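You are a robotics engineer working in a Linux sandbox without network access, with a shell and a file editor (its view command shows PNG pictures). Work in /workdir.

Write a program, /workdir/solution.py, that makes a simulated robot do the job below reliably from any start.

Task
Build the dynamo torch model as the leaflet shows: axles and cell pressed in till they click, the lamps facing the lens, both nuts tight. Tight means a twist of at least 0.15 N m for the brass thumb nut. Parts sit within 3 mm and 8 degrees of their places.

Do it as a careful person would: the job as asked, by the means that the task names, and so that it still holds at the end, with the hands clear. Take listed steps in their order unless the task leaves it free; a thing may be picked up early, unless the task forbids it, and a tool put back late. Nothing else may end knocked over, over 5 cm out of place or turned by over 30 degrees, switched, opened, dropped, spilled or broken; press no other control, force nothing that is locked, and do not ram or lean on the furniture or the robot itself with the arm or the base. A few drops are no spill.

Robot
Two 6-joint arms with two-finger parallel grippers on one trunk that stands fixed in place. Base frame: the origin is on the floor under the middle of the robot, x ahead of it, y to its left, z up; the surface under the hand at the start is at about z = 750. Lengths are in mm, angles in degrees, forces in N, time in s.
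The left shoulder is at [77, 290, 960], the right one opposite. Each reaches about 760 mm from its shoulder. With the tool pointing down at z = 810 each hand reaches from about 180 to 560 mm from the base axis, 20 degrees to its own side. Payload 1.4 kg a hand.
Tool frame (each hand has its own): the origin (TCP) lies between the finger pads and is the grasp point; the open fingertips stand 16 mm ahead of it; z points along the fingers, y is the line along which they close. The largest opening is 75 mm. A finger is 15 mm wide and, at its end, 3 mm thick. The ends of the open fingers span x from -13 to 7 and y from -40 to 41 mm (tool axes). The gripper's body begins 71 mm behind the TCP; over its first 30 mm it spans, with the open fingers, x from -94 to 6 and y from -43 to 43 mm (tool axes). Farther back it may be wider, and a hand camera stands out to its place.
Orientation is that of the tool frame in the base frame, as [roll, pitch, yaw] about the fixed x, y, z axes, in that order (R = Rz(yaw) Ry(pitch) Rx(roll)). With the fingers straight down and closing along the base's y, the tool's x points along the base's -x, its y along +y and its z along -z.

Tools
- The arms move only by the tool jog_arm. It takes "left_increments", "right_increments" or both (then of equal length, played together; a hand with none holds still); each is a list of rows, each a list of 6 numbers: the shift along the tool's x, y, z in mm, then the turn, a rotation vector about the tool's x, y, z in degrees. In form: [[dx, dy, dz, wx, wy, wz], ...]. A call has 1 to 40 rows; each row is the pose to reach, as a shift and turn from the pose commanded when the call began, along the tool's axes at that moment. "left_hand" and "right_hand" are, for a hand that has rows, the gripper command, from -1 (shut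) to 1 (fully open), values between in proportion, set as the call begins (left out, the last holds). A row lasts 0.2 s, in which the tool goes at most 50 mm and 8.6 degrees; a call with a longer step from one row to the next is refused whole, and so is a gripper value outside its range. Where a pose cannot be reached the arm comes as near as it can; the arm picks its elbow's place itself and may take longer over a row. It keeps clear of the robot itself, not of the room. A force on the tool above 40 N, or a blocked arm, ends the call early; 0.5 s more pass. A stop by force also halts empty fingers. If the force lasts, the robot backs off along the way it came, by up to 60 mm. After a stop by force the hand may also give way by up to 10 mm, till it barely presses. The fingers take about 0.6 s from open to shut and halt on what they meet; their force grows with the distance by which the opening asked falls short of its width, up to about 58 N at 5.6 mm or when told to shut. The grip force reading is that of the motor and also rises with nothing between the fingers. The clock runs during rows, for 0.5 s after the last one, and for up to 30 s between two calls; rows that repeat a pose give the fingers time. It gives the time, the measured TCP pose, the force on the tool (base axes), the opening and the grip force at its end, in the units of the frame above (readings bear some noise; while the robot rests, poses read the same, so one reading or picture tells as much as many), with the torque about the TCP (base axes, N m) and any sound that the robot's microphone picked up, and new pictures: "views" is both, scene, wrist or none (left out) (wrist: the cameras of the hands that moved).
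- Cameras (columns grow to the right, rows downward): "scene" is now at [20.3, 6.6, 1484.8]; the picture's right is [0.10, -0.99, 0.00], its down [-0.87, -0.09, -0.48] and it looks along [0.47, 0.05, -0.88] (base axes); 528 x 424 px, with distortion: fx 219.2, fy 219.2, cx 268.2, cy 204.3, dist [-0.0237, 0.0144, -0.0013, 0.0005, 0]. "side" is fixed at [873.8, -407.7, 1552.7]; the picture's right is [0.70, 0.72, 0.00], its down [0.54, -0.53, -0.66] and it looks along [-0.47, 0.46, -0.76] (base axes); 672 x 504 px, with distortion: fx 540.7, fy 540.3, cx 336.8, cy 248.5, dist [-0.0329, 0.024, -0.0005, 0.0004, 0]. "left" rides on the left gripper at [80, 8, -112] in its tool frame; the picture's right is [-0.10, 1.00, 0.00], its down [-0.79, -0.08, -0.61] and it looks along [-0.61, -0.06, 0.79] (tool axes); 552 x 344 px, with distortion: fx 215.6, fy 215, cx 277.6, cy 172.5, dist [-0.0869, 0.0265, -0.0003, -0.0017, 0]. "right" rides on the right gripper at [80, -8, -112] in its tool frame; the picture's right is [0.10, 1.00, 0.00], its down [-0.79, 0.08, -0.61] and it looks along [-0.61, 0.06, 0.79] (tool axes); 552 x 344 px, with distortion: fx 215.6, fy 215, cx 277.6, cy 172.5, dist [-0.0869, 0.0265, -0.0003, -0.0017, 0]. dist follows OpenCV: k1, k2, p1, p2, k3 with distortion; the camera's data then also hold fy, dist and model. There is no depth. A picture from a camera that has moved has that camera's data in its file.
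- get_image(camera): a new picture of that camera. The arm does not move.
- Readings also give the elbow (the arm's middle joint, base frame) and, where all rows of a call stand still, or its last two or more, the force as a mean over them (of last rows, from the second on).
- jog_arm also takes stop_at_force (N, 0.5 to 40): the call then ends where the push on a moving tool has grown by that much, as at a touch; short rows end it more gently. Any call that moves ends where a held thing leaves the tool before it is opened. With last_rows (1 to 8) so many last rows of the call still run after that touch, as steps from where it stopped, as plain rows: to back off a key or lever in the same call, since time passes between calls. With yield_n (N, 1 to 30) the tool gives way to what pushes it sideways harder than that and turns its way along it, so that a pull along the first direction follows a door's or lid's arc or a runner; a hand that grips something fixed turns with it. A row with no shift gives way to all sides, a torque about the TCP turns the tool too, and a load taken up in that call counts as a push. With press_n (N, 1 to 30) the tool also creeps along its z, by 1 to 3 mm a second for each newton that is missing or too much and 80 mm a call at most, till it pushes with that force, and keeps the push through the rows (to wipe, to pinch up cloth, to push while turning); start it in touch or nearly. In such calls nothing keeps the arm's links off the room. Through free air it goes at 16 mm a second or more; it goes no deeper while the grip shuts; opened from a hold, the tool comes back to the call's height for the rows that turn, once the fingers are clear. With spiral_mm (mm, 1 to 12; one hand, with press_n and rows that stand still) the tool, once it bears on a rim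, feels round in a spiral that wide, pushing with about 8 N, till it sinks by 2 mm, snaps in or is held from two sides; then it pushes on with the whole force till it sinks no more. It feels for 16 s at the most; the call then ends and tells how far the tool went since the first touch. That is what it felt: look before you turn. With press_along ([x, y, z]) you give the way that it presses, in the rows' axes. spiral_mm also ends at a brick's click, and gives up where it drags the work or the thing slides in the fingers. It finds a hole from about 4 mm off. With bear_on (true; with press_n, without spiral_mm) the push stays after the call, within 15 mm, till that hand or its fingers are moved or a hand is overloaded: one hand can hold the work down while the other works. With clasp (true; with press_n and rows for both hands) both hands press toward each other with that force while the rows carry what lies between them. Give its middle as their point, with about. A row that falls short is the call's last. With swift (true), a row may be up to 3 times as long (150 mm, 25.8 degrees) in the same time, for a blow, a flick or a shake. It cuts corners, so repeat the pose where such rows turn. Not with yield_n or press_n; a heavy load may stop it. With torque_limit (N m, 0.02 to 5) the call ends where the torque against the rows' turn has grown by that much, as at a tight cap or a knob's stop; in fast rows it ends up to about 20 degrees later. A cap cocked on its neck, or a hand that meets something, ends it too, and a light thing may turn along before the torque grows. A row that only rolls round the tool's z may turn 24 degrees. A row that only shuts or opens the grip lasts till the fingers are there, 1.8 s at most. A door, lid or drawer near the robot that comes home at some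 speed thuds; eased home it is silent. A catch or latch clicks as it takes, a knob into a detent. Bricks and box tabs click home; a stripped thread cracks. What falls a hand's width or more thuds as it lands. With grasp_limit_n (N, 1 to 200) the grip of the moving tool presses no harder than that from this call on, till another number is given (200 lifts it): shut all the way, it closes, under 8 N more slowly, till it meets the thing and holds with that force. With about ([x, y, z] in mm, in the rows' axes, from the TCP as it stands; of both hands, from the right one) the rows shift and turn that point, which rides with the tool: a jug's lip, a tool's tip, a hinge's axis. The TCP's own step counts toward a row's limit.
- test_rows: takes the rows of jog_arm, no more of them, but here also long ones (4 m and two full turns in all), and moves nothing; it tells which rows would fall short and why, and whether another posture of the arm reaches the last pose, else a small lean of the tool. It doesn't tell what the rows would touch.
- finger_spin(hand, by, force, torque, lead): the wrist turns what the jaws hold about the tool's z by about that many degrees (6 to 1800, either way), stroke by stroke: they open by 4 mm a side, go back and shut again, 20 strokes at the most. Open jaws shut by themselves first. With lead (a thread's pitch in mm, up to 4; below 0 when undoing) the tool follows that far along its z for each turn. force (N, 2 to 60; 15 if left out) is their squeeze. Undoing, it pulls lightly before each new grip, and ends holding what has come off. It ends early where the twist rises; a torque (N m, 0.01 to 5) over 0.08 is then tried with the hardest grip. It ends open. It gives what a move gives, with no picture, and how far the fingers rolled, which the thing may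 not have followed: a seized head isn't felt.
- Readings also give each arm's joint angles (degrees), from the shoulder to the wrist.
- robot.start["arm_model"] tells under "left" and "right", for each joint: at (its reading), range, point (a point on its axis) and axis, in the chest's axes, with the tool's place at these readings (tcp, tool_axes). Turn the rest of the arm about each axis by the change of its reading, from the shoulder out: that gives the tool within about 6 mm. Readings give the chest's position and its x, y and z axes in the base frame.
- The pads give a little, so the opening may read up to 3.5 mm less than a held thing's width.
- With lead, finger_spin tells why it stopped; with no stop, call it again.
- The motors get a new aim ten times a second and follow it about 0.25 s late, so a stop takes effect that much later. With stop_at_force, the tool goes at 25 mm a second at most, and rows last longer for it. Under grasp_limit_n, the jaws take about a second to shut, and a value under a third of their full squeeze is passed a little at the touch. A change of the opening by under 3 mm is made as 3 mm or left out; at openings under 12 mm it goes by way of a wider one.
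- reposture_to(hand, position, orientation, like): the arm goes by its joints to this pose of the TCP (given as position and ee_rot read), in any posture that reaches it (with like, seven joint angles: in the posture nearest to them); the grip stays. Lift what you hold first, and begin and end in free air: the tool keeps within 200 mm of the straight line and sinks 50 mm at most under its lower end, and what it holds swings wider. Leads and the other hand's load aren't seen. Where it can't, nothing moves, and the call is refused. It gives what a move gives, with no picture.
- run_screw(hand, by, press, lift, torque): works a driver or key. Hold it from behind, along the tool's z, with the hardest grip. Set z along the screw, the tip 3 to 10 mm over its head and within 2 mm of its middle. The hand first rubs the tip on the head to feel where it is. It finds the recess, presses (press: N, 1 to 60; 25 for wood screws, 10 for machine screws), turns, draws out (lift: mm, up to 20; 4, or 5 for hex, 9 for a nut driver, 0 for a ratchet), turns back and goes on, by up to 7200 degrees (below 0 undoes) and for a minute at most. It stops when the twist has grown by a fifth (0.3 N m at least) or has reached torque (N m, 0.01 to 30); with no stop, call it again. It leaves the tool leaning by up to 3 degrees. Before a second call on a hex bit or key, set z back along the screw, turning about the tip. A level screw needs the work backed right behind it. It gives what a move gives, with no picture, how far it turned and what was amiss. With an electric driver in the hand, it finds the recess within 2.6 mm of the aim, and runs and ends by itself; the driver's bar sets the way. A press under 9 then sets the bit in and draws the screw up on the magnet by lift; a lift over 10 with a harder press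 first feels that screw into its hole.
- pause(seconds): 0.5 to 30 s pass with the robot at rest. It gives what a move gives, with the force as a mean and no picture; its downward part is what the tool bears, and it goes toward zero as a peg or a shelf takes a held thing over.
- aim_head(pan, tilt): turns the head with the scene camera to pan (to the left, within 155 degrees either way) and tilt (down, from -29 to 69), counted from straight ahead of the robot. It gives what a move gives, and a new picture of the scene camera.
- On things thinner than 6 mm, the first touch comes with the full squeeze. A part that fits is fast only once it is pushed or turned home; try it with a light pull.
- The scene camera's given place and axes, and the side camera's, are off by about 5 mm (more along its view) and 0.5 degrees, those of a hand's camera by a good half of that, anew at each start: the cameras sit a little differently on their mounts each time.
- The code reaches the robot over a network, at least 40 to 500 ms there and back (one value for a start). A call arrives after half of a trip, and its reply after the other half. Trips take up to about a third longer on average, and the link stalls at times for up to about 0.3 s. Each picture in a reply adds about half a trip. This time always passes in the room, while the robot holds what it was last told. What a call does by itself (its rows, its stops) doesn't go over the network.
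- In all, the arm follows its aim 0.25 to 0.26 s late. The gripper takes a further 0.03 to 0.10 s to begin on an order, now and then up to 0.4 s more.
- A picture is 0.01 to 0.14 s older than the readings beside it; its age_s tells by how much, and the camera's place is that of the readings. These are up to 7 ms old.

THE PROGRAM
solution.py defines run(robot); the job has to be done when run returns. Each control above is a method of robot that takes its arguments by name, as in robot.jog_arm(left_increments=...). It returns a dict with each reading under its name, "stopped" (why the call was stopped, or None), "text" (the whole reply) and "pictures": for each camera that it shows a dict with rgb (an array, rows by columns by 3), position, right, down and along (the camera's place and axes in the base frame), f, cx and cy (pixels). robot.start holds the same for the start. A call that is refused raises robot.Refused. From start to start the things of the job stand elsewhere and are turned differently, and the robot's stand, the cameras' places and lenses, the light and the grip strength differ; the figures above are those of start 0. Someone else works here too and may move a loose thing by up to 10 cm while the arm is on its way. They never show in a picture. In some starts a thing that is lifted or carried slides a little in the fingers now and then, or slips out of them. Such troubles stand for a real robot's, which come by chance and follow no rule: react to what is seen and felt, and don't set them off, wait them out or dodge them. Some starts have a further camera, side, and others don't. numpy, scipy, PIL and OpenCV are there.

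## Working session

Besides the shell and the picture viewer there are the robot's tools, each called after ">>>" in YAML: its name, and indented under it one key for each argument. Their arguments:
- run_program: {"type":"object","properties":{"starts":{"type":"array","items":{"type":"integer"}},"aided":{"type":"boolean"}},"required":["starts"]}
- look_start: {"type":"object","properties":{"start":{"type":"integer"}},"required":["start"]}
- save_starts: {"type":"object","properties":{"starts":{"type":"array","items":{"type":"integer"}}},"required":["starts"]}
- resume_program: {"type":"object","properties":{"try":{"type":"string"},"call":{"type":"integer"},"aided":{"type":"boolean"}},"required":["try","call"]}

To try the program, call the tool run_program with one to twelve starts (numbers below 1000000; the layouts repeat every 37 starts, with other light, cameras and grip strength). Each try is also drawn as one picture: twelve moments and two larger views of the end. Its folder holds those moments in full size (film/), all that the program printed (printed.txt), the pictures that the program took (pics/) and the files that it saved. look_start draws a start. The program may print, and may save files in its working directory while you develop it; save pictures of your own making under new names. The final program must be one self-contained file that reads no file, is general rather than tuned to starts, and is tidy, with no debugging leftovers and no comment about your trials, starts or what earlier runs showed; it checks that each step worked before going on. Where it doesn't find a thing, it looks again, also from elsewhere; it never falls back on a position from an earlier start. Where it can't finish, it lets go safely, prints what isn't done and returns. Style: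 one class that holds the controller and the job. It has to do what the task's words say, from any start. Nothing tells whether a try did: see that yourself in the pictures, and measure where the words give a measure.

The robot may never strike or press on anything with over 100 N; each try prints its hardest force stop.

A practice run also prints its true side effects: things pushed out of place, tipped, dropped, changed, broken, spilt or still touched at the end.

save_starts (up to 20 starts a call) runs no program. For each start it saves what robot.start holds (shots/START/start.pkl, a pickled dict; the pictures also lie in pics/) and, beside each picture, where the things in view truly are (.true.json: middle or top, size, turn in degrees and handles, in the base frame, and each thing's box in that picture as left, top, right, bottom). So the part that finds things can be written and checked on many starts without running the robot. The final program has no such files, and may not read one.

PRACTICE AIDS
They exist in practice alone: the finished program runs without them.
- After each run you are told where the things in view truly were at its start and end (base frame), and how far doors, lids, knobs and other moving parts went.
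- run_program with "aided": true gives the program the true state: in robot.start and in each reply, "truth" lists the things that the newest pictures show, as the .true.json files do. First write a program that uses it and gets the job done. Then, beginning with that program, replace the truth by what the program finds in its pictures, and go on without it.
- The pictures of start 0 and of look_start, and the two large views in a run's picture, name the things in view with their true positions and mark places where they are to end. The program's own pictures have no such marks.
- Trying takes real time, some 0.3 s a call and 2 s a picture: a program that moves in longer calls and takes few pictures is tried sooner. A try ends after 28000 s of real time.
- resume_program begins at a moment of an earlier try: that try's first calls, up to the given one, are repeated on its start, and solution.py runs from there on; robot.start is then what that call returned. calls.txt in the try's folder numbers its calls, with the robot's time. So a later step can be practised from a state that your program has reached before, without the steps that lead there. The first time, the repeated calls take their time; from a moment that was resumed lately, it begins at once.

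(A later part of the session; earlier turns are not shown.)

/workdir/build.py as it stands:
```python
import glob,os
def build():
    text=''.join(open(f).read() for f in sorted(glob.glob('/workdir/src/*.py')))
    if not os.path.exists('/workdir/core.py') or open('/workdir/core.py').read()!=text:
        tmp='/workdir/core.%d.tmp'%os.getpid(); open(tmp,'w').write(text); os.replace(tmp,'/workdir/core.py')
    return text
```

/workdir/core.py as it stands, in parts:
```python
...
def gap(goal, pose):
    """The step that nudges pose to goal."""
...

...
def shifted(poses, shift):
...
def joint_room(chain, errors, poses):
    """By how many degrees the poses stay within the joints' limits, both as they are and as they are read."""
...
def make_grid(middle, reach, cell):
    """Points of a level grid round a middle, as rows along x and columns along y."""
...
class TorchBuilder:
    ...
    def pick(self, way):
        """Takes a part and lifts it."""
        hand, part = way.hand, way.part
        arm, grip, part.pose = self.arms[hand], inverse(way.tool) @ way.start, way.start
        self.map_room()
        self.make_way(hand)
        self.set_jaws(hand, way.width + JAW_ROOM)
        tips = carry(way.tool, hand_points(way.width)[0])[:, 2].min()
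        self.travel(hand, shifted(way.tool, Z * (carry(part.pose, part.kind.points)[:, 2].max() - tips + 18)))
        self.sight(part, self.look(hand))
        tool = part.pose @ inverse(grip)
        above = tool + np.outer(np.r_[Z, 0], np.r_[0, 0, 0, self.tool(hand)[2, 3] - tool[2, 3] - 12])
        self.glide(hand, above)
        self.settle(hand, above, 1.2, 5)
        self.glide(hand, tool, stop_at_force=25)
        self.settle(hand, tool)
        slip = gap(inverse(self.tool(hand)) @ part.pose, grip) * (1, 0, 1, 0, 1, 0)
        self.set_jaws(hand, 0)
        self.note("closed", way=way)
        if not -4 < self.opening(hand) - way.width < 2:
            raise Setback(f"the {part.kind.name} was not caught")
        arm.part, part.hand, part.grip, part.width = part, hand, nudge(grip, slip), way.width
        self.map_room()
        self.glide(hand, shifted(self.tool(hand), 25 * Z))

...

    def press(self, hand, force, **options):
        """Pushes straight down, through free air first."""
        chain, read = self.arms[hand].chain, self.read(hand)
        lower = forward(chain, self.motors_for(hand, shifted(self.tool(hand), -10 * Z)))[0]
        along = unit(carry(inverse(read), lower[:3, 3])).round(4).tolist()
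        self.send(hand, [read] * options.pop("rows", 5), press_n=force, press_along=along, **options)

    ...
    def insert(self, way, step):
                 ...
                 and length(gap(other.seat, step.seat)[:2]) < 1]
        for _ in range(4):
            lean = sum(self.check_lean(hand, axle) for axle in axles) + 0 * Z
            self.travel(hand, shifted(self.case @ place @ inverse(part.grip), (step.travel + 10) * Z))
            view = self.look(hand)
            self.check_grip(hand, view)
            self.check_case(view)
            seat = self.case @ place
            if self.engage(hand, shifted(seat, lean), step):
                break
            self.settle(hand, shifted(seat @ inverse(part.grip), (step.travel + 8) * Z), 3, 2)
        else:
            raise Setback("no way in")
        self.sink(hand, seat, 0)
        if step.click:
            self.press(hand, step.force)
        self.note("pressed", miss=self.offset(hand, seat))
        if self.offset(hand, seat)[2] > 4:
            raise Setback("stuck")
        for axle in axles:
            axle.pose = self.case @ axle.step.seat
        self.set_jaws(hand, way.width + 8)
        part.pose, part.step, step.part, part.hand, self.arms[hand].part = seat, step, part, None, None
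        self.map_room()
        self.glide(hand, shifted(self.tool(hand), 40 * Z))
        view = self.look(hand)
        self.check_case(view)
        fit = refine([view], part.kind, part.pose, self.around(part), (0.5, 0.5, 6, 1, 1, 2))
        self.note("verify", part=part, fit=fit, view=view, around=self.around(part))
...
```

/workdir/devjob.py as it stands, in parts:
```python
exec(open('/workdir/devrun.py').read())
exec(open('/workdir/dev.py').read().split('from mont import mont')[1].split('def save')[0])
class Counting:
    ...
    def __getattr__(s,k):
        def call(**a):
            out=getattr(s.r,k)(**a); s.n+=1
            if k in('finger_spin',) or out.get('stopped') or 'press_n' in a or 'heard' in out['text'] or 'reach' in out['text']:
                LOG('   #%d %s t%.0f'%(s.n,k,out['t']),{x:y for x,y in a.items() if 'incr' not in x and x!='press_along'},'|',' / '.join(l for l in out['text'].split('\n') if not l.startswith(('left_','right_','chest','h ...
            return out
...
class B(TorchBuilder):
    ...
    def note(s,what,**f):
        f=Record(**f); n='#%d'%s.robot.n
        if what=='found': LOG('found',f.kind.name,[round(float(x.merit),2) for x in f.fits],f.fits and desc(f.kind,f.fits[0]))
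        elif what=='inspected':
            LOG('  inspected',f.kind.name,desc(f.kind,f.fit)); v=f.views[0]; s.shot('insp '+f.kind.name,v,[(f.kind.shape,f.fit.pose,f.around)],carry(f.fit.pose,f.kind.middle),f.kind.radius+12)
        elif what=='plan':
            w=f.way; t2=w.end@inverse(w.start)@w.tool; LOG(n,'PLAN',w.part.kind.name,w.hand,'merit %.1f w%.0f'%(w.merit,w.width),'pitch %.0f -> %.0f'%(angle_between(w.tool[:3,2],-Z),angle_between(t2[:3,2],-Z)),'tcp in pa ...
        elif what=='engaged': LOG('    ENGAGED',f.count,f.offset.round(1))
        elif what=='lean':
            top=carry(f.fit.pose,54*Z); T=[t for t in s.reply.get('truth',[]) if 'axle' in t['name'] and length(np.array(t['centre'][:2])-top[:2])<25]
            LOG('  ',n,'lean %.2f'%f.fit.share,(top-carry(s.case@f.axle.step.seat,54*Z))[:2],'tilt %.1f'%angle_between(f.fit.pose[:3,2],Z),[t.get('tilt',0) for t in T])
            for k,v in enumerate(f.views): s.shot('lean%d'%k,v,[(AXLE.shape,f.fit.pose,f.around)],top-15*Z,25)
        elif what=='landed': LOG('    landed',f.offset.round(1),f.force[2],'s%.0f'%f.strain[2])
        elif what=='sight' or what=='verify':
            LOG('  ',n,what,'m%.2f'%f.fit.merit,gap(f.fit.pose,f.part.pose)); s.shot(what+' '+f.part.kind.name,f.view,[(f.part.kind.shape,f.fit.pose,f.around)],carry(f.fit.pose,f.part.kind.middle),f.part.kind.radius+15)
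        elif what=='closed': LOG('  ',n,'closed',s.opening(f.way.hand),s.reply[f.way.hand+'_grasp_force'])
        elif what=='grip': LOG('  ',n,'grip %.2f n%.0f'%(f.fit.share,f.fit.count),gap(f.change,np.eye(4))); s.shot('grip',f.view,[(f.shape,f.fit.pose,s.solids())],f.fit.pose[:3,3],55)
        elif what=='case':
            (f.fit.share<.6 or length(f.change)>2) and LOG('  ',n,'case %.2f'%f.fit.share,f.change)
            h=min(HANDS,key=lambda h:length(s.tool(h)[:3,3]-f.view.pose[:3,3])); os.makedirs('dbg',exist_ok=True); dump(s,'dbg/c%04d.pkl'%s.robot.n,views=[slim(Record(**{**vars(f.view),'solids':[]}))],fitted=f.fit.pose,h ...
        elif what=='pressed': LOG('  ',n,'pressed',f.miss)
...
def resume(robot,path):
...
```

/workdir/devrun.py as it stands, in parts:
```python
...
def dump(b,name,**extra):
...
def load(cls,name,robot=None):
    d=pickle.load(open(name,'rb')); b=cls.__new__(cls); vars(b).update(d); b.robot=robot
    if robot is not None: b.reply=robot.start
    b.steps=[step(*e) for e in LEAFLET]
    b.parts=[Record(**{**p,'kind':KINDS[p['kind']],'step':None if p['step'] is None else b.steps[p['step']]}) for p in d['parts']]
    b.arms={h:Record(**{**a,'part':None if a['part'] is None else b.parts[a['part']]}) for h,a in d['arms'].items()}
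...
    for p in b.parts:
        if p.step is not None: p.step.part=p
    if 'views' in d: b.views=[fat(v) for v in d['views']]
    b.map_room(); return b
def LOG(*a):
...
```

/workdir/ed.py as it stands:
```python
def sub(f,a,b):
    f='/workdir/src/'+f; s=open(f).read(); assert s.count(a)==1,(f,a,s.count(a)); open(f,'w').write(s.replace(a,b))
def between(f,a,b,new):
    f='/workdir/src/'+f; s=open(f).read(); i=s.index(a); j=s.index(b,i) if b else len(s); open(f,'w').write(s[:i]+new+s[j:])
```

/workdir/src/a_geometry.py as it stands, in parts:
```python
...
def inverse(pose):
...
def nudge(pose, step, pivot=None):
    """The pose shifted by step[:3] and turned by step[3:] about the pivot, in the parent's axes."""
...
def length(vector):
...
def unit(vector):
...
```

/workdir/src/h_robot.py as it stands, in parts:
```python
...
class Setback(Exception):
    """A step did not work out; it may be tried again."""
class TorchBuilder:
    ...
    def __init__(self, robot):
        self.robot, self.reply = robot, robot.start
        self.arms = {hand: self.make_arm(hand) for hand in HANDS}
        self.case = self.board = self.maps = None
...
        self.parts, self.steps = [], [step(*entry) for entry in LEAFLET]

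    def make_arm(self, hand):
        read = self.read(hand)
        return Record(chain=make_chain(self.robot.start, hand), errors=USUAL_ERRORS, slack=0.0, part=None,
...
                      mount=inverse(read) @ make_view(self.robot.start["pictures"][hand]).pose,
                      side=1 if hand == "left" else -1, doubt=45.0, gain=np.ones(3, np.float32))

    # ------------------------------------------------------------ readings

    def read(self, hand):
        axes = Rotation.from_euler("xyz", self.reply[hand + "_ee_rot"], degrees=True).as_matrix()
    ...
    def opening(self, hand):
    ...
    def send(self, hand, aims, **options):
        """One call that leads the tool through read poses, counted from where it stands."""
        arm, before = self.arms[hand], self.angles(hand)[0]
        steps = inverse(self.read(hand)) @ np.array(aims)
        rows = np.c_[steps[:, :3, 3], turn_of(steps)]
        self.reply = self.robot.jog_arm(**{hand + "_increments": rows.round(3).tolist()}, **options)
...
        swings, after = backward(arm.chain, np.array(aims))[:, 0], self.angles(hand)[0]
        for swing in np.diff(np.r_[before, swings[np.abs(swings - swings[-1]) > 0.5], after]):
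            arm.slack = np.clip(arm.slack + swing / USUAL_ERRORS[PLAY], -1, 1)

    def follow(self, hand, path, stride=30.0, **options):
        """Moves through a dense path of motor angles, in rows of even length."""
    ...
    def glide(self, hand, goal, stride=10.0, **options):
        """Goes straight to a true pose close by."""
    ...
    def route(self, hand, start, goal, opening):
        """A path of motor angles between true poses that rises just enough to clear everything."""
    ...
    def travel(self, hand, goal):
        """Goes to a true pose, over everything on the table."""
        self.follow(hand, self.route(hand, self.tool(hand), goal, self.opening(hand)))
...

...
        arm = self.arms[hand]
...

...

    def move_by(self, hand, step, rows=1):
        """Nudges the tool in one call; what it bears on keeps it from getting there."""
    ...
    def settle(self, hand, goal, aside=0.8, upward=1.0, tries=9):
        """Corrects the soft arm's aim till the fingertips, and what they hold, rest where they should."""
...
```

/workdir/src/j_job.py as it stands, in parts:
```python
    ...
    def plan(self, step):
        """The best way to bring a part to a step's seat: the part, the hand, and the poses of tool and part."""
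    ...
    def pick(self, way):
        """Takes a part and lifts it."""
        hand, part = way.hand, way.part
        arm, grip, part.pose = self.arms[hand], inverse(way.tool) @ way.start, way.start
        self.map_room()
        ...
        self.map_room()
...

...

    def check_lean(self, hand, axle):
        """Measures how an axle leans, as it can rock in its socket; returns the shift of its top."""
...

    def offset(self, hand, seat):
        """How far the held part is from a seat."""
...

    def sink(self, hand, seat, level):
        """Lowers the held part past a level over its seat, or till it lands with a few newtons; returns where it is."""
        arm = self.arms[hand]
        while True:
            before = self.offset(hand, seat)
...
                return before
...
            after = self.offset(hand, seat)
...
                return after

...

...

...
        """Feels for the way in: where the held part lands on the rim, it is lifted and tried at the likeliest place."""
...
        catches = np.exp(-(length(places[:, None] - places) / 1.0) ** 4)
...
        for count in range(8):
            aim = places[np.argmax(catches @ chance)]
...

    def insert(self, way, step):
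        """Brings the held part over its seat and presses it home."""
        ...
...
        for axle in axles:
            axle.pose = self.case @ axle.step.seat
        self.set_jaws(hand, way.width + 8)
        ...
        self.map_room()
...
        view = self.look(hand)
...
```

```bash
cd /workdir; cat runs/030_start2/log.txt | cut -c1-150
```

```text
#244 PLAN black pinion left merit 6.5 w23 pitch 0 -> 0 tcp in part [0. 0. 2.]
   #247 sight m0.79 [ 0.23  1.07  0.    0.   -0.   -0.  ]
   #254 closed 22.6 53.5
   #259 lean 0.70 [2.36 1.11] tilt 2.7 [3]
   #261 grip 0.52 n37 [ 0.11  0.03 -0.03  0.   -0.06  0.  ]
    landed [ 1.8  0.2 45.8 -0.1 -0.2  0.1] 3.5
    ENGAGED 1 [ 0.6 -0.1 41.1  0.  -0.2 -0. ]
    landed [ 0.7  0.3 -0.7  0.2 -0.3 -0. ] 5.2
   #282 pressed [ 0.51  0.35 -0.25  0.22 -0.27 -0.05]
   #285 verify m0.31 [ 0.07 -0.32 -1.22  0.06 -0.05 -0.  ]
#285 PLAN lever left merit 3.8 w14 pitch 23 -> 22 tcp in part [-37. -13.  23.]
   #288 sight m0.42 [ 0.27 -0.1   0.    0.   -0.   -0.28]
   #291 closed 13.0 54.0
   #296 lean 0.65 [0.28 1.03] tilt 1.1 []
   #298 grip 0.82 n155 [ 0.28 -0.02 -0.18  0.02  0.06  0.14]
    ENGAGED 0 [ 0.7  0.2 42.  -0.  -0.4 -0.1]
    landed [-1.1 -0.3 -0.3 -0.1 -0.2 -0.1] 9.9
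   #312 pressed [-1.   -0.08  0.42 -0.25 -0.24 -0.18]
   #315 verify m1.21 [ 0.37  0.01  1.52 -0.21 -0.07 -0.  ]
#315 PLAN flywheel left merit 5.3 w54 pitch 0 -> 0 tcp in part [ 0.  0. -7.]
   #318 sight m1.05 [ 2.05  0.36 -0.   -0.   -0.    0.  ]
   #326 closed 51.6 53.8
   #329 case 0.71 [-0.93  1.65 -0.93  0.33  0.03  0.28]
   #331 case 0.67 [ 0.11 -1.63  1.6  -0.31 -0.16  0.26]
   #331 lean 0.61 [ 1.28 -0.18] tilt 1.6 [1]
   #333 grip 0.86 n118 [ 0.8  -0.09  0.22 -0.07  0.33 -0.01]
    landed [ 1.7 -0.1 35.2 -0.   0.1 -0.1] 2.6
    landed [ 1.7 -0.4 35.  -0.   0.1 -0.1] 3.6
    ENGAGED 2 [-1.2 -0.4 30.6 -0.1 -0.6 -0.1]
    landed [ 0.3 -0.6  0.2 -0.1 -0.5 -0.1] 2.5
   #354 pressed [ 0.16 -0.53  0.71 -0.12 -0.51 -0.13]
   #357 verify m1.32 [ 0.16 -0.35  0.83 -0.35  0.13  0.  ]
#357 PLAN yellow gear left merit 5.6 w22 pitch 0 -> 0 tcp in part [ 0.  0. 26.]
   #360 sight m0.80 [ 1.94 -1.14  0.   -0.    0.   -0.  ]
   #367 closed 20.9 54.2
   #372 lean 0.60 [ 1.59 -0.65] tilt 1.9 [2]
   #374 grip 0.56 n154 [-0.11  0.21 -0.39 -0.02  0.31  0.01]
    landed [-0.1 -1.2 23.4 -0.2 -0.2 -0.4] 6.8
    landed [ 0.1  0.7 23.4  0.  -0.  -0. ] 6.3
    landed [-1.2 -1.1 23.7 -0.4  0.   0.1] 7.6
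    landed [ 0.1  0.6 23.4  0.  -0.4 -0.1] 7.6
    landed [ 1.   0.1 23.4 -0.2 -0.3 -0. ] 6.5
    landed [ 1.6  0.3 23.5 -0.1 -0.4 -0. ] 7.3
    landed [ 0.6  0.9 23.2 -0.1 -0.2  0. ] 7.4
    landed [ 0.5  0.1 23.4 -0.1 -0.4  0. ] 9.0
   #440 lean 0.67 [-0.59 -0.82] tilt 0.9 [1]
   #442 grip 0.58 n157 [ 0.2   0.04 -0.34  0.01  0.36  0.  ]
    landed [ 0.6 -1.6 23.6 -0.7 -0.1 -0.2] 6.9
    landed [-1.4 -4.2 22.8 -1.   0.2 -0. ] 7.1
    landed [ 0.   2.  23.7 -0.  -0.3 -0. ] 5.2
    landed [ 1.4  0.8 23.8  0.2 -0.4  0. ] 6.0
    landed [ 0.9 -0.3 23.6 -0.4 -0.1 -0.1] 7.4
    landed [ 0.6  1.4 23.7 -0.  -0.2  0.1] 6.2
    landed [ 0.7  1.  23.7  0.2 -0.4  0.1] 7.1
    landed [ 0.4  0.9 23.2  0.1  0.2  0. ] 7.1
   #514 lean 0.67 [-0.5  -1.33] tilt 1.4 [3]
   #516 grip 0.61 n166 [ 0.11 -0.05 -0.34  0.    0.25 -0.  ]
    landed [ 0.8 -0.5 23.3 -0.1 -0.2  0.2] 8.7
    landed [ 0.5  0.6 23.4  0.2 -0.  -0.2] 8.0
    landed [ 0.4  0.6 23.5  0.2 -0.5 -0. ] 7.2
    landed [ 1.7  0.2 23.6 -0.2 -0.2 -0.1] 6.6
    landed [ 1.3 -0.5 23.3 -0.  -0.5 -0. ] 5.6
    landed [ 1.2 -0.3 23.8 -0.  -0.4 -0. ] 6.0
    landed [ 2.7 -0.  23.3 -0.  -0.5  0.1] 6.9
    ENGAGED 7 [-2.1 -0.1 17.2  0.  -0.3 -0. ]
    landed [-2.1 -1.2  1.2 -0.2  0.1 -0.1] 8.5
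   #574 pressed [-2.   -0.68  1.98 -0.21  0.06 -0.02]
   #577 verify m1.31 [-1.61 -1.15  2.62 -0.3   1.18  0.  ]
#577 PLAN white pinion left merit 5.4 w22 pitch 0 -> 0 tcp in part [ 0.  0. -9.]
   #580 sight m0.68 [ 1.05 -2.07  0.   -0.    0.    0.  ]
   #584 closed 21.5 54.0
   #589 lean 0.71 [0.69 0.35] tilt 1.2 [1]
   #591 grip 0.51 n37 [-1.11 -0.08 -0.04 -0.01  0.02 -0.  ]
    ENGAGED 0 [ 0.7 -0.6 18.1 -0.  -0.4  0.1]
    landed [ 0.9  0.2 -0.7 -0.1 -0.5  0.1] 4.5
   #604 pressed [ 0.9   0.27 -0.35 -0.1  -0.49  0.1 ]
   #607 verify m0.79 [-0.21 -0.11  0.41 -0.02 -0.08  0.  ]
#607 PLAN switch left merit 5.8 w24 pitch 0 -> 0 tcp in part [ 0. -3. 30.]
   #610 sight m1.31 [ 1.06 -0.67 -0.   -0.   -0.    0.81]
   #613 closed 23.2 53.7
   #616 grip 0.61 n28 [-0.65 -0.09 -0.05  0.02  0.13 -0.06]
    ENGAGED 0 [0.1 0.3 4.1 0.  0.1 0.1]
   #625 pressed [ 0.8   0.29 -2.64  0.03  0.14  0.08]
   #628 verify m1.01 [ 0.14  0.36  0.61 -0.13  0.24 -0.59]
#628 PLAN cell left merit 6.5 w22 pitch 0 -> 0 tcp in part [-0.  0. 22.]
   #631 sight m0.87 [ 1.14 -0.96  0.    0.   -0.    0.  ]
   #637 closed 20.6 54.0
   #640 grip 0.38 n31 [ 1.81 -0.03  0.02 -0.01 -0.18 -0.  ]
   #640 case 0.60 [-0.37  0.77 -1.03 -0.21  0.05 -0.27]
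    ENGAGED 0 [-0.2 -0.5  4.8  0.  -0.4  0.2]
    landed [ 0.3  0.8 -1.1  0.6 -0.8  0.2] 14.8
   #658 jog_arm t925 {'press_n': 28} | 
   #658 pressed [ 0.21  0.8  -1.84  0.7  -0.85  0.24]
```

```bash
cd /workdir
cat > e1.py <<'EOF'
from ed import *
sub('h_robot.py','''slack=0.0, part=None,
''','''slack=0.0, part=None,
                      strain=np.zeros(6),
''')
sub('h_robot.py','''        swings, after =''','''        arm.strain = (arm.strain + gap(aims[-1], self.read(hand))) * (not self.reply["stopped"])
        swings, after =''')
sub('h_robot.py','''        self.follow(hand, self.route(hand, self.tool(hand), goal, self.opening(hand)))
''','''        self.follow(hand, self.route(hand, self.tool(hand), goal, self.opening(hand)))
        self.arms[hand].strain = np.zeros(6)

    def rise(self, hand, height):
        """Goes straight up, as far as the joints allow."""
        arm = self.arms[hand]
        poses = shifted(self.tool(hand), np.linspace(0, height, 9)[1:, None] * Z)
        reachable = np.cumprod(joint_room(arm.chain, arm.errors, poses) > 0.5).sum()
        self.glide(hand, poses[max(reachable - 1, 0)])

    def ease(self, hand, lift=0.0):
        """Takes back the commands that the tool could not follow, so that it bears on nothing."""
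        step = lift * np.r_[Z, 0, 0, 0] - self.arms[hand].strain
        count = 1 + int(length(step / (10, 10, 10, 4, 4, 4)))
        self.send(hand, [nudge(self.read(hand), step * (k + 1) / count) for k in range(count)])
''')
between('j_job.py','''    def press(''','''    def check_lean''','')
between('j_job.py','''    def sink(''','''    def insert(''','''    def sink(self, hand, seat, level):
        """Lowers the held part past a level over its seat, or till it lands with a few newtons; returns where it is."""
        arm = self.arms[hand]
        while True:
            before = self.offset(hand, seat)
            if before[2] < level - 3:
                return before
            free = arm.strain[2] > -5
            way = np.clip(before[2] - level + 2.5, 2.5, 7 if free else 3)
            self.steer(hand, -way * np.r_[Z, 0, 0, 0] - 0.3 * free * before * (1, 1, 0, 1, 1, 1))
            after = self.offset(hand, seat)
            if before[2] - after[2] < 0.5 and arm.strain[2] < (-5 if abs(after[2] - level) < 1.5 else -9):
                self.note("landed", offset=after, force=self.reply[hand + "_wrist_force"], strain=arm.strain)
                return after

    def steer(self, hand, step):
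        """Nudges the held part."""
        tool, grip = self.tool(hand), self.arms[hand].part.grip
        self.move_by(hand, gap(nudge(tool @ grip, step) @ inverse(grip), tool), 2)

    def correct_grip(self, hand, height):
        """The held part has landed higher than it should: the camera took it for nearer than it is."""
        arm, tool = self.arms[hand], self.tool(hand)
        sight = unit((tool @ arm.part.grip)[:3, 3] - (tool @ arm.mount)[:3, 3])
        shift = -height * (sight * sight[2] + 0.1 * Z) / (sight[2] ** 2 + 0.1)
        arm.part.grip = inverse(tool) @ shifted(tool @ arm.part.grip, shift)

    def engage(self, hand, seat, lean, step):
        """Feels for the way in: where the held part lands on the rim, it is lifted and tried at the likeliest place."""
        part, places = self.arms[hand].part, make_grid((0, 0), (3.5, 3.5), 0.25).reshape(-1, 3)
        chance = np.exp(-length(places) ** 2 / 1.5) + 0.08 * np.exp(-length(places) ** 2 / 10)
        catches = np.exp(-(length(places[:, None] - places) / 1.0) ** 4)
        drift, rim = np.zeros(3), shifted(seat, lean + step.travel * Z)
        for count in range(8):
            aim = places[np.argmax(catches @ chance)]
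            self.settle(hand, shifted(rim, aim - drift + 3 * Z) @ inverse(part.grip), 0.6, 1.5, 5)
            start = self.offset(hand, rim)
            landing = self.sink(hand, shifted(rim, aim), 0)
            drift += ((self.offset(hand, rim) - start)[:3] * (1, 1, 0) - drift) / (count + 2)
            if landing[2] < -2.5:
                self.note("engaged", offset=self.offset(hand, rim), count=count)
                landing = self.sink(hand, seat, 0) - step.travel * np.r_[Z, 0, 0, 0]
                if landing[2] < -min(7, 0.5 * step.travel) or step.click:
                    return True
            if landing[2] > 7:
                break
            self.correct_grip(hand, landing[2])
            chance *= 1 - 0.8 * np.exp(-(length((places - self.offset(hand, rim)[:3])[:, :2]) / 1.0) ** 4)
            self.ease(hand, 7)
        return False

    def click_in(self, hand, seat):
        """Pushes the held part down, ever harder, till it clicks."""
        start = self.reply[hand + "_wrist_force"][2] + 1.2 * self.arms[hand].strain[2]
        for _ in range(16):
            if self.clicked or self.reply[hand + "_wrist_force"][2] > 33:
                break
            self.steer(hand, -3 * np.r_[Z, 0, 0, 0] - 0.3 * self.offset(hand, seat) * (1, 1, 0, 1, 1, 1))
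            self.note("landed", offset=self.offset(hand, seat), force=self.reply[hand + "_wrist_force"], strain=self.arms[hand].strain)

''')
sub('h_robot.py','''        arm.strain = (arm.strain''','''        self.clicked |= any(sound in self.reply["text"] for sound in ("snap", "click"))
        arm.strain = (arm.strain''')
sub('h_robot.py','''        self.case = self.board = self.maps = None
''','''        self.case = self.board = self.maps = None
        self.clicked = False
''')
between('j_job.py','''            if self.engage(hand, shifted''','''        for axle in axles:
''','''            self.clicked = False
            if self.engage(hand, seat, lean, step):
                break
            self.ease(hand, 10)
        else:
            raise Setback("no way in")
        if step.click:
            self.click_in(hand, seat)
        self.note("pressed", miss=self.offset(hand, seat))
        if self.offset(hand, seat)[2] > 4:
            raise Setback("stuck")
        self.ease(hand)
''')
sub('j_job.py','self.glide(hand, shifted(self.tool(hand), 40 * Z))','self.rise(hand, 45)')
sub('j_job.py','self.glide(hand, shifted(self.tool(hand), 25 * Z))','self.rise(hand, 25)')
s=open('devjob.py').read()
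s=s.replace("'sound' in out['text'].lower() or 'click' in out['text'].lower()","'heard' in out['text'] or 'reach' in out['text']").replace("LOG('    landed',f.offset.round(1),f.force[2])","LOG('    landed',f.offset.round(1),f.force[2],'s%.0f'%f.strain[2])")
open('devjob.py','w').write(s)
s=open('devrun.py').read()
s=s.replace("    for p in b.parts:\n        if p.step","    b.clicked=False\n    for a in b.arms.values(): vars(a).setdefault('strain',np.zeros(6))\n    for p in b.parts:\n        if p.step")
open('devrun.py','w').write(s)
EOF
python e1.py; cat > solution.py <<'EOF'
import os; os.environ['OPENBLAS_NUM_THREADS']='1'
exec(open('/workdir/devjob.py').read())
def run(robot):
    b=resume(robot,'030_start2/s0628.pkl')
    for st in b.steps[10:17]:
        way=b.plan(st); b.pick(way); dump(b,'s%04d.pkl'%b.robot.n); b.insert(way,st); dump(b,'s%04d.pkl'%b.robot.n)
EOF
```

```text
(no output)
```

>>> resume_program:
  try: "030_start2"
  call: 628
  aided: true

```text
start 2: the program crashed; ended at 1159 s after 272 calls; force stops 0; side effects: model lamps is still touched; picture: runs/031_start2/film.png
truly, at the start (base frame, mm): torch model case middle [355.0, 195.0, 805.0], turned -90.0 degrees; toothed lever middle [254.0, 465.0, 765.0], turned -153.0 degrees; black pinion middle [367.0, 535.0, 772.0], turned -90.0 degrees; copper coil middle [392.0, 410.0, 766.0], turned -90.0 degrees; model flywheel middle [522.0, 382.0, 766.0], turned 148.0 degrees; short white pinion middle [226.0, 234.0, 767.0], turned 179.0 degrees; yellow gear middle [467.0, 515.0, 769.0], turned -90.0 degrees; red switch block middle [237.0, 84.0, 770.0], turned 71.0 degrees; lamp board middle [251.0, -16.0, 780.0], turned -123.0 degrees; model reflector middle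 [391.0, -77.0, 778.0], turned 160.0 degrees; model lens middle [337.0, -145.0, 780.0], turned -90.0 degrees; spacer sleeve middle [339.0, -59.0, 784.0], turned 63.0 degrees; spacer sleeve middle [452.0, -75.0, 784.0], turned -94.0 degrees; clear cover middle [492.0, 195.0, 776.0], turned -90.0 degrees; steel axle middle [487.0, -20.0, 787.0], turned -90.0 degrees; steel axle middle [487.0, -75.0, 787.0], turned -90.0 degrees
truly, at the end (base frame, mm): torch model case middle [355.0, 195.0, 805.0], turned -90.0 degrees; toothed lever middle [332.0, 233.0, 791.0], turned -91.0 degrees; black pinion middle [372.0, 265.0, 798.0], turned -56.0 degrees; copper coil middle [387.0, 213.0, 792.0], turned 134.0 degrees; model flywheel middle [388.0, 213.0, 803.0], turned 42.0 degrees; short white pinion middle [387.0, 213.0, 816.0], turned 47.0 degrees; yellow gear middle [373.0, 264.0, 819.0], turned -151.0 degrees; red switch block middle [332.0, 137.0, 796.0], turned 90.0 degrees; lamp board middle [370.0, 103.0, 833.0], turned -93.0 degrees; model reflector middle [391.0, -77.0, 778.0], turned 161.0 degrees; model lens middle [337.0, -145.0, 780.0], turned -90.0 degrees; spacer sleeve middle [339.0, -59.0, 784.0], turned 63.0 degrees; spacer sleeve middle [452.0, -75.0, 784.0], turned -94.0 degrees; clear cover middle [492.0, 195.0, 776.0], turned -90.0 degrees; steel axle middle [372.0, 265.0, 805.0], turned 26.0 degrees; steel axle middle [387.0, 213.0, 805.0], turned -30.0 degrees
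Traceback (most recent call last):
  File "solution.py", line 6, in run
    way=b.plan(st); b.pick(way); dump(b,'s%04d.pkl'%b.robot.n); b.insert(way,st); dump(b,'s%04d.pkl'%b.robot.n)
                                                                ~~~~~~~~^^^^^^^^
  File "/workdir/core.py", line 1766, in insert
    raise Setback("no way in")
<run_path>.Setback: no way in
```

```bash
cd /workdir; cat runs/031_start2/log.txt | cut -c1-150 | head -120
```

```text
#628 PLAN cell left merit 6.5 w22 pitch 0 -> 0 tcp in part [-0.  0. 22.]
   #631 sight m0.92 [ 1.59  0.35  0.    0.   -0.    0.  ]
   #635 closed 20.6 53.8
   #638 grip 0.31 n24 [ 0.44 -0.02 -0.   -0.01  0.    0.  ]
   #638 case 0.60 [-0.27  0.95 -1.2  -0.26  0.03 -0.19]
    ENGAGED 0 [-0.2 -0.5 -3.4 -0.1  0.1  0.1]
    landed [-0.1 -0.2  3.5 -0.   0.   0.2] 9.6 s-11
    landed [ 0.1  0.2  2.1  0.1 -0.   0.3] 9.0 s-12
    landed [ 0.4  0.4  1.6  0.1 -0.2  0.3] 11.2 s-15
    landed [ 0.4  0.5  0.8  0.2 -0.2  0.3] 12.0 s-17
   #654 jog_arm t921 {} | heard: snap
    landed [ 0.4  0.6 -1.5  0.2 -0.4  0.3] 14.5 s-18
   #654 pressed [ 0.42  0.63 -1.47  0.25 -0.36  0.34]
   #658 verify m0.75 [-0.05  0.17  1.66 -0.48  0.18  0.  ]
#658 PLAN lamp board left merit 6.0 w50 pitch 23 -> 23 tcp in part [-2.  0. 34.]
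   #661 sight m0.86 [ 1.92  0.52 -0.   -0.   -0.    3.91]
   #668 closed 49.0 53.9
   #671 grip 0.67 n112 [-0.86 -0.39  0.03 -0.12 -0.21  0.55]
    landed [ 2.8 -1.5 -1.  -0.3 -0.7  0.1] 4.0 s-7
    landed [ 2.5 -1.5  0.3 -0.4 -0.5  0.4] 3.0 s-6
    landed [ 0.3  0.4 -0.5 -0.2 -0.3  0.2] 4.1 s-7
    landed [-0.3 -0.8  0.3 -0.4 -0.3 -0. ] 3.9 s-6
    landed [-0.3 -0.3 -0.  -0.3 -0.5 -0.1] 3.7 s-5
    landed [ 0.1  0.9 -0.7 -0.1  0.1  0.5] 4.0 s-5
    landed [ 0.3 -0.8  0.7 -0.2 -0.5 -0.1] 5.4 s-7
    landed [ 0.5 -0.7 -0.9 -0.2 -0.2  0.6] 6.0 s-9
   #735 grip 0.60 n98 [ 0.68  0.37  0.17 -0.11 -0.4   0.25]
    landed [ 1.6 -1.   0.4 -0.1 -0.4  0. ] 3.4 s-8
    landed [ 0.8 -1.3 -0.4 -0.4 -0.7  0. ] 4.1 s-10
    landed [ 0.1 -0.7 -0.  -0.3 -0.5  0.1] 5.3 s-10
    landed [ 1.2 -0.8  0.6 -0.2 -0.4  0.1] 3.7 s-10
    landed [ 0.5 -0.6 -0.3 -0.2 -0.5 -0.1] 3.4 s-8
    landed [-0.7  0.   0.1 -0.3 -0.4  0. ] 3.8 s-9
    landed [ 0.7  0.5 -0.7  0.1  0.1  0.3] 3.4 s-10
    landed [ 1.1 -0.6  0.6 -0.2 -0.5 -0. ] 3.1 s-9
   #786 grip 0.55 n91 [-0.09 -0.09  0.07 -0.08 -0.17  0.31]
    landed [ 3.1 -1.8  0.4 -0.4 -0.4  0.2] 3.1 s-5
    landed [ 1.7 -1.7 -0.1 -0.3 -0.7 -0.1] 5.5 s-7
    landed [ 2.2 -0.9 -0.  -0.4 -0.5  0.1] 6.7 s-7
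    landed [-1.3  0.2  0.  -0.3 -0.4 -0.1] 3.5 s-5
    landed [ 0.5  0.9 -1.1 -0.1 -0.2  0.5] 5.4 s-7
    landed [ 0.2 -0.7  0.9 -0.3 -0.5  0.1] 6.5 s-8
    landed [ 0.1  1.  -0.7 -0.2 -0.1  0.5] 3.6 s-7
    landed [ 1.3 -1.4  0.9 -0.3 -0.4  0.1] 5.0 s-8
   #846 grip 0.61 n103 [-0.4  -0.23  0.11 -0.11 -0.31  0.44]
    landed [ 1.7 -1.5  0.1 -0.2 -0.3  0.2] 4.1 s-9
    landed [ 0.3  0.1 -0.9 -0.  -0.2  0.1] 1.7 s-7
    landed [ 2.2 -1.7  0.5 -0.4 -0.6  0.1] 4.9 s-10
    landed [-0.8  0.5 -0.8  0.2 -0.1  0. ] 1.4 s-7
    landed [-0.5  1.5 -0.5  0.4 -0.1  0.6] 4.3 s-10
    landed [ 1.  -0.6  1.  -0.4 -0.7  0. ] 3.5 s-9
    landed [-1.   1.4 -1.1  0.3 -0.   0.2] 4.0 s-9
    landed [ 1.7 -1.8  1.2 -0.5 -0.7  0.1] 4.9 s-10
```

```bash
cd /workdir && wc -l src/*.py && ls
```

```text
  250 src/a_geometry.py
  151 src/b_arm.py
  115 src/c_fit.py
  199 src/d_models.py
   64 src/e_find.py
   98 src/f_space.py
  215 src/g_parts.py
   81 src/g_plan.py
  322 src/h_robot.py
   81 src/i_stock.py
  206 src/j_job.py
    2 src/z_note.py
 1784 total
__pycache__
ba0.py
ba1.py
ba2.py
build.py
cal.pkl
casefit.py
core.py
crop.py
cu.py
dev.py
devjob.py
devrun.py
e1.py
ed.py
geo.py
grid.py
head30.py
kin1.py
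lib.py
mean_left.pkl
mean_right.pkl
mont.py
o1.txt
o2.txt
pics
plot.py
pm.py
rect.py
runs
shots
solution.py
src
start0
t1.py
t10.py
t11.py
t12.py
t13.py
t14.py
t15.py
t16.py
t17.py
t18.py
t19.py
t2.py
t20.py
t21.py
t22.py
t23.py
t24.py
t25.py
t26.py
t27.py
t28.py
t29.py
t3.py
t30.py
t31.py
t32.py
t33.py
t34.py
t4.py
t40.py
t41.py
t42.py
t43.py
t44.py
t45.py
t46.py
t47.py
t48.py
t49.py
t5.py
t50.py
t51.py
t52.py
t53.py
t54.py
t55.py
t56.py
t6.py
t7.py
t8.py
t9.py
tab.py
tab2.py
v
```

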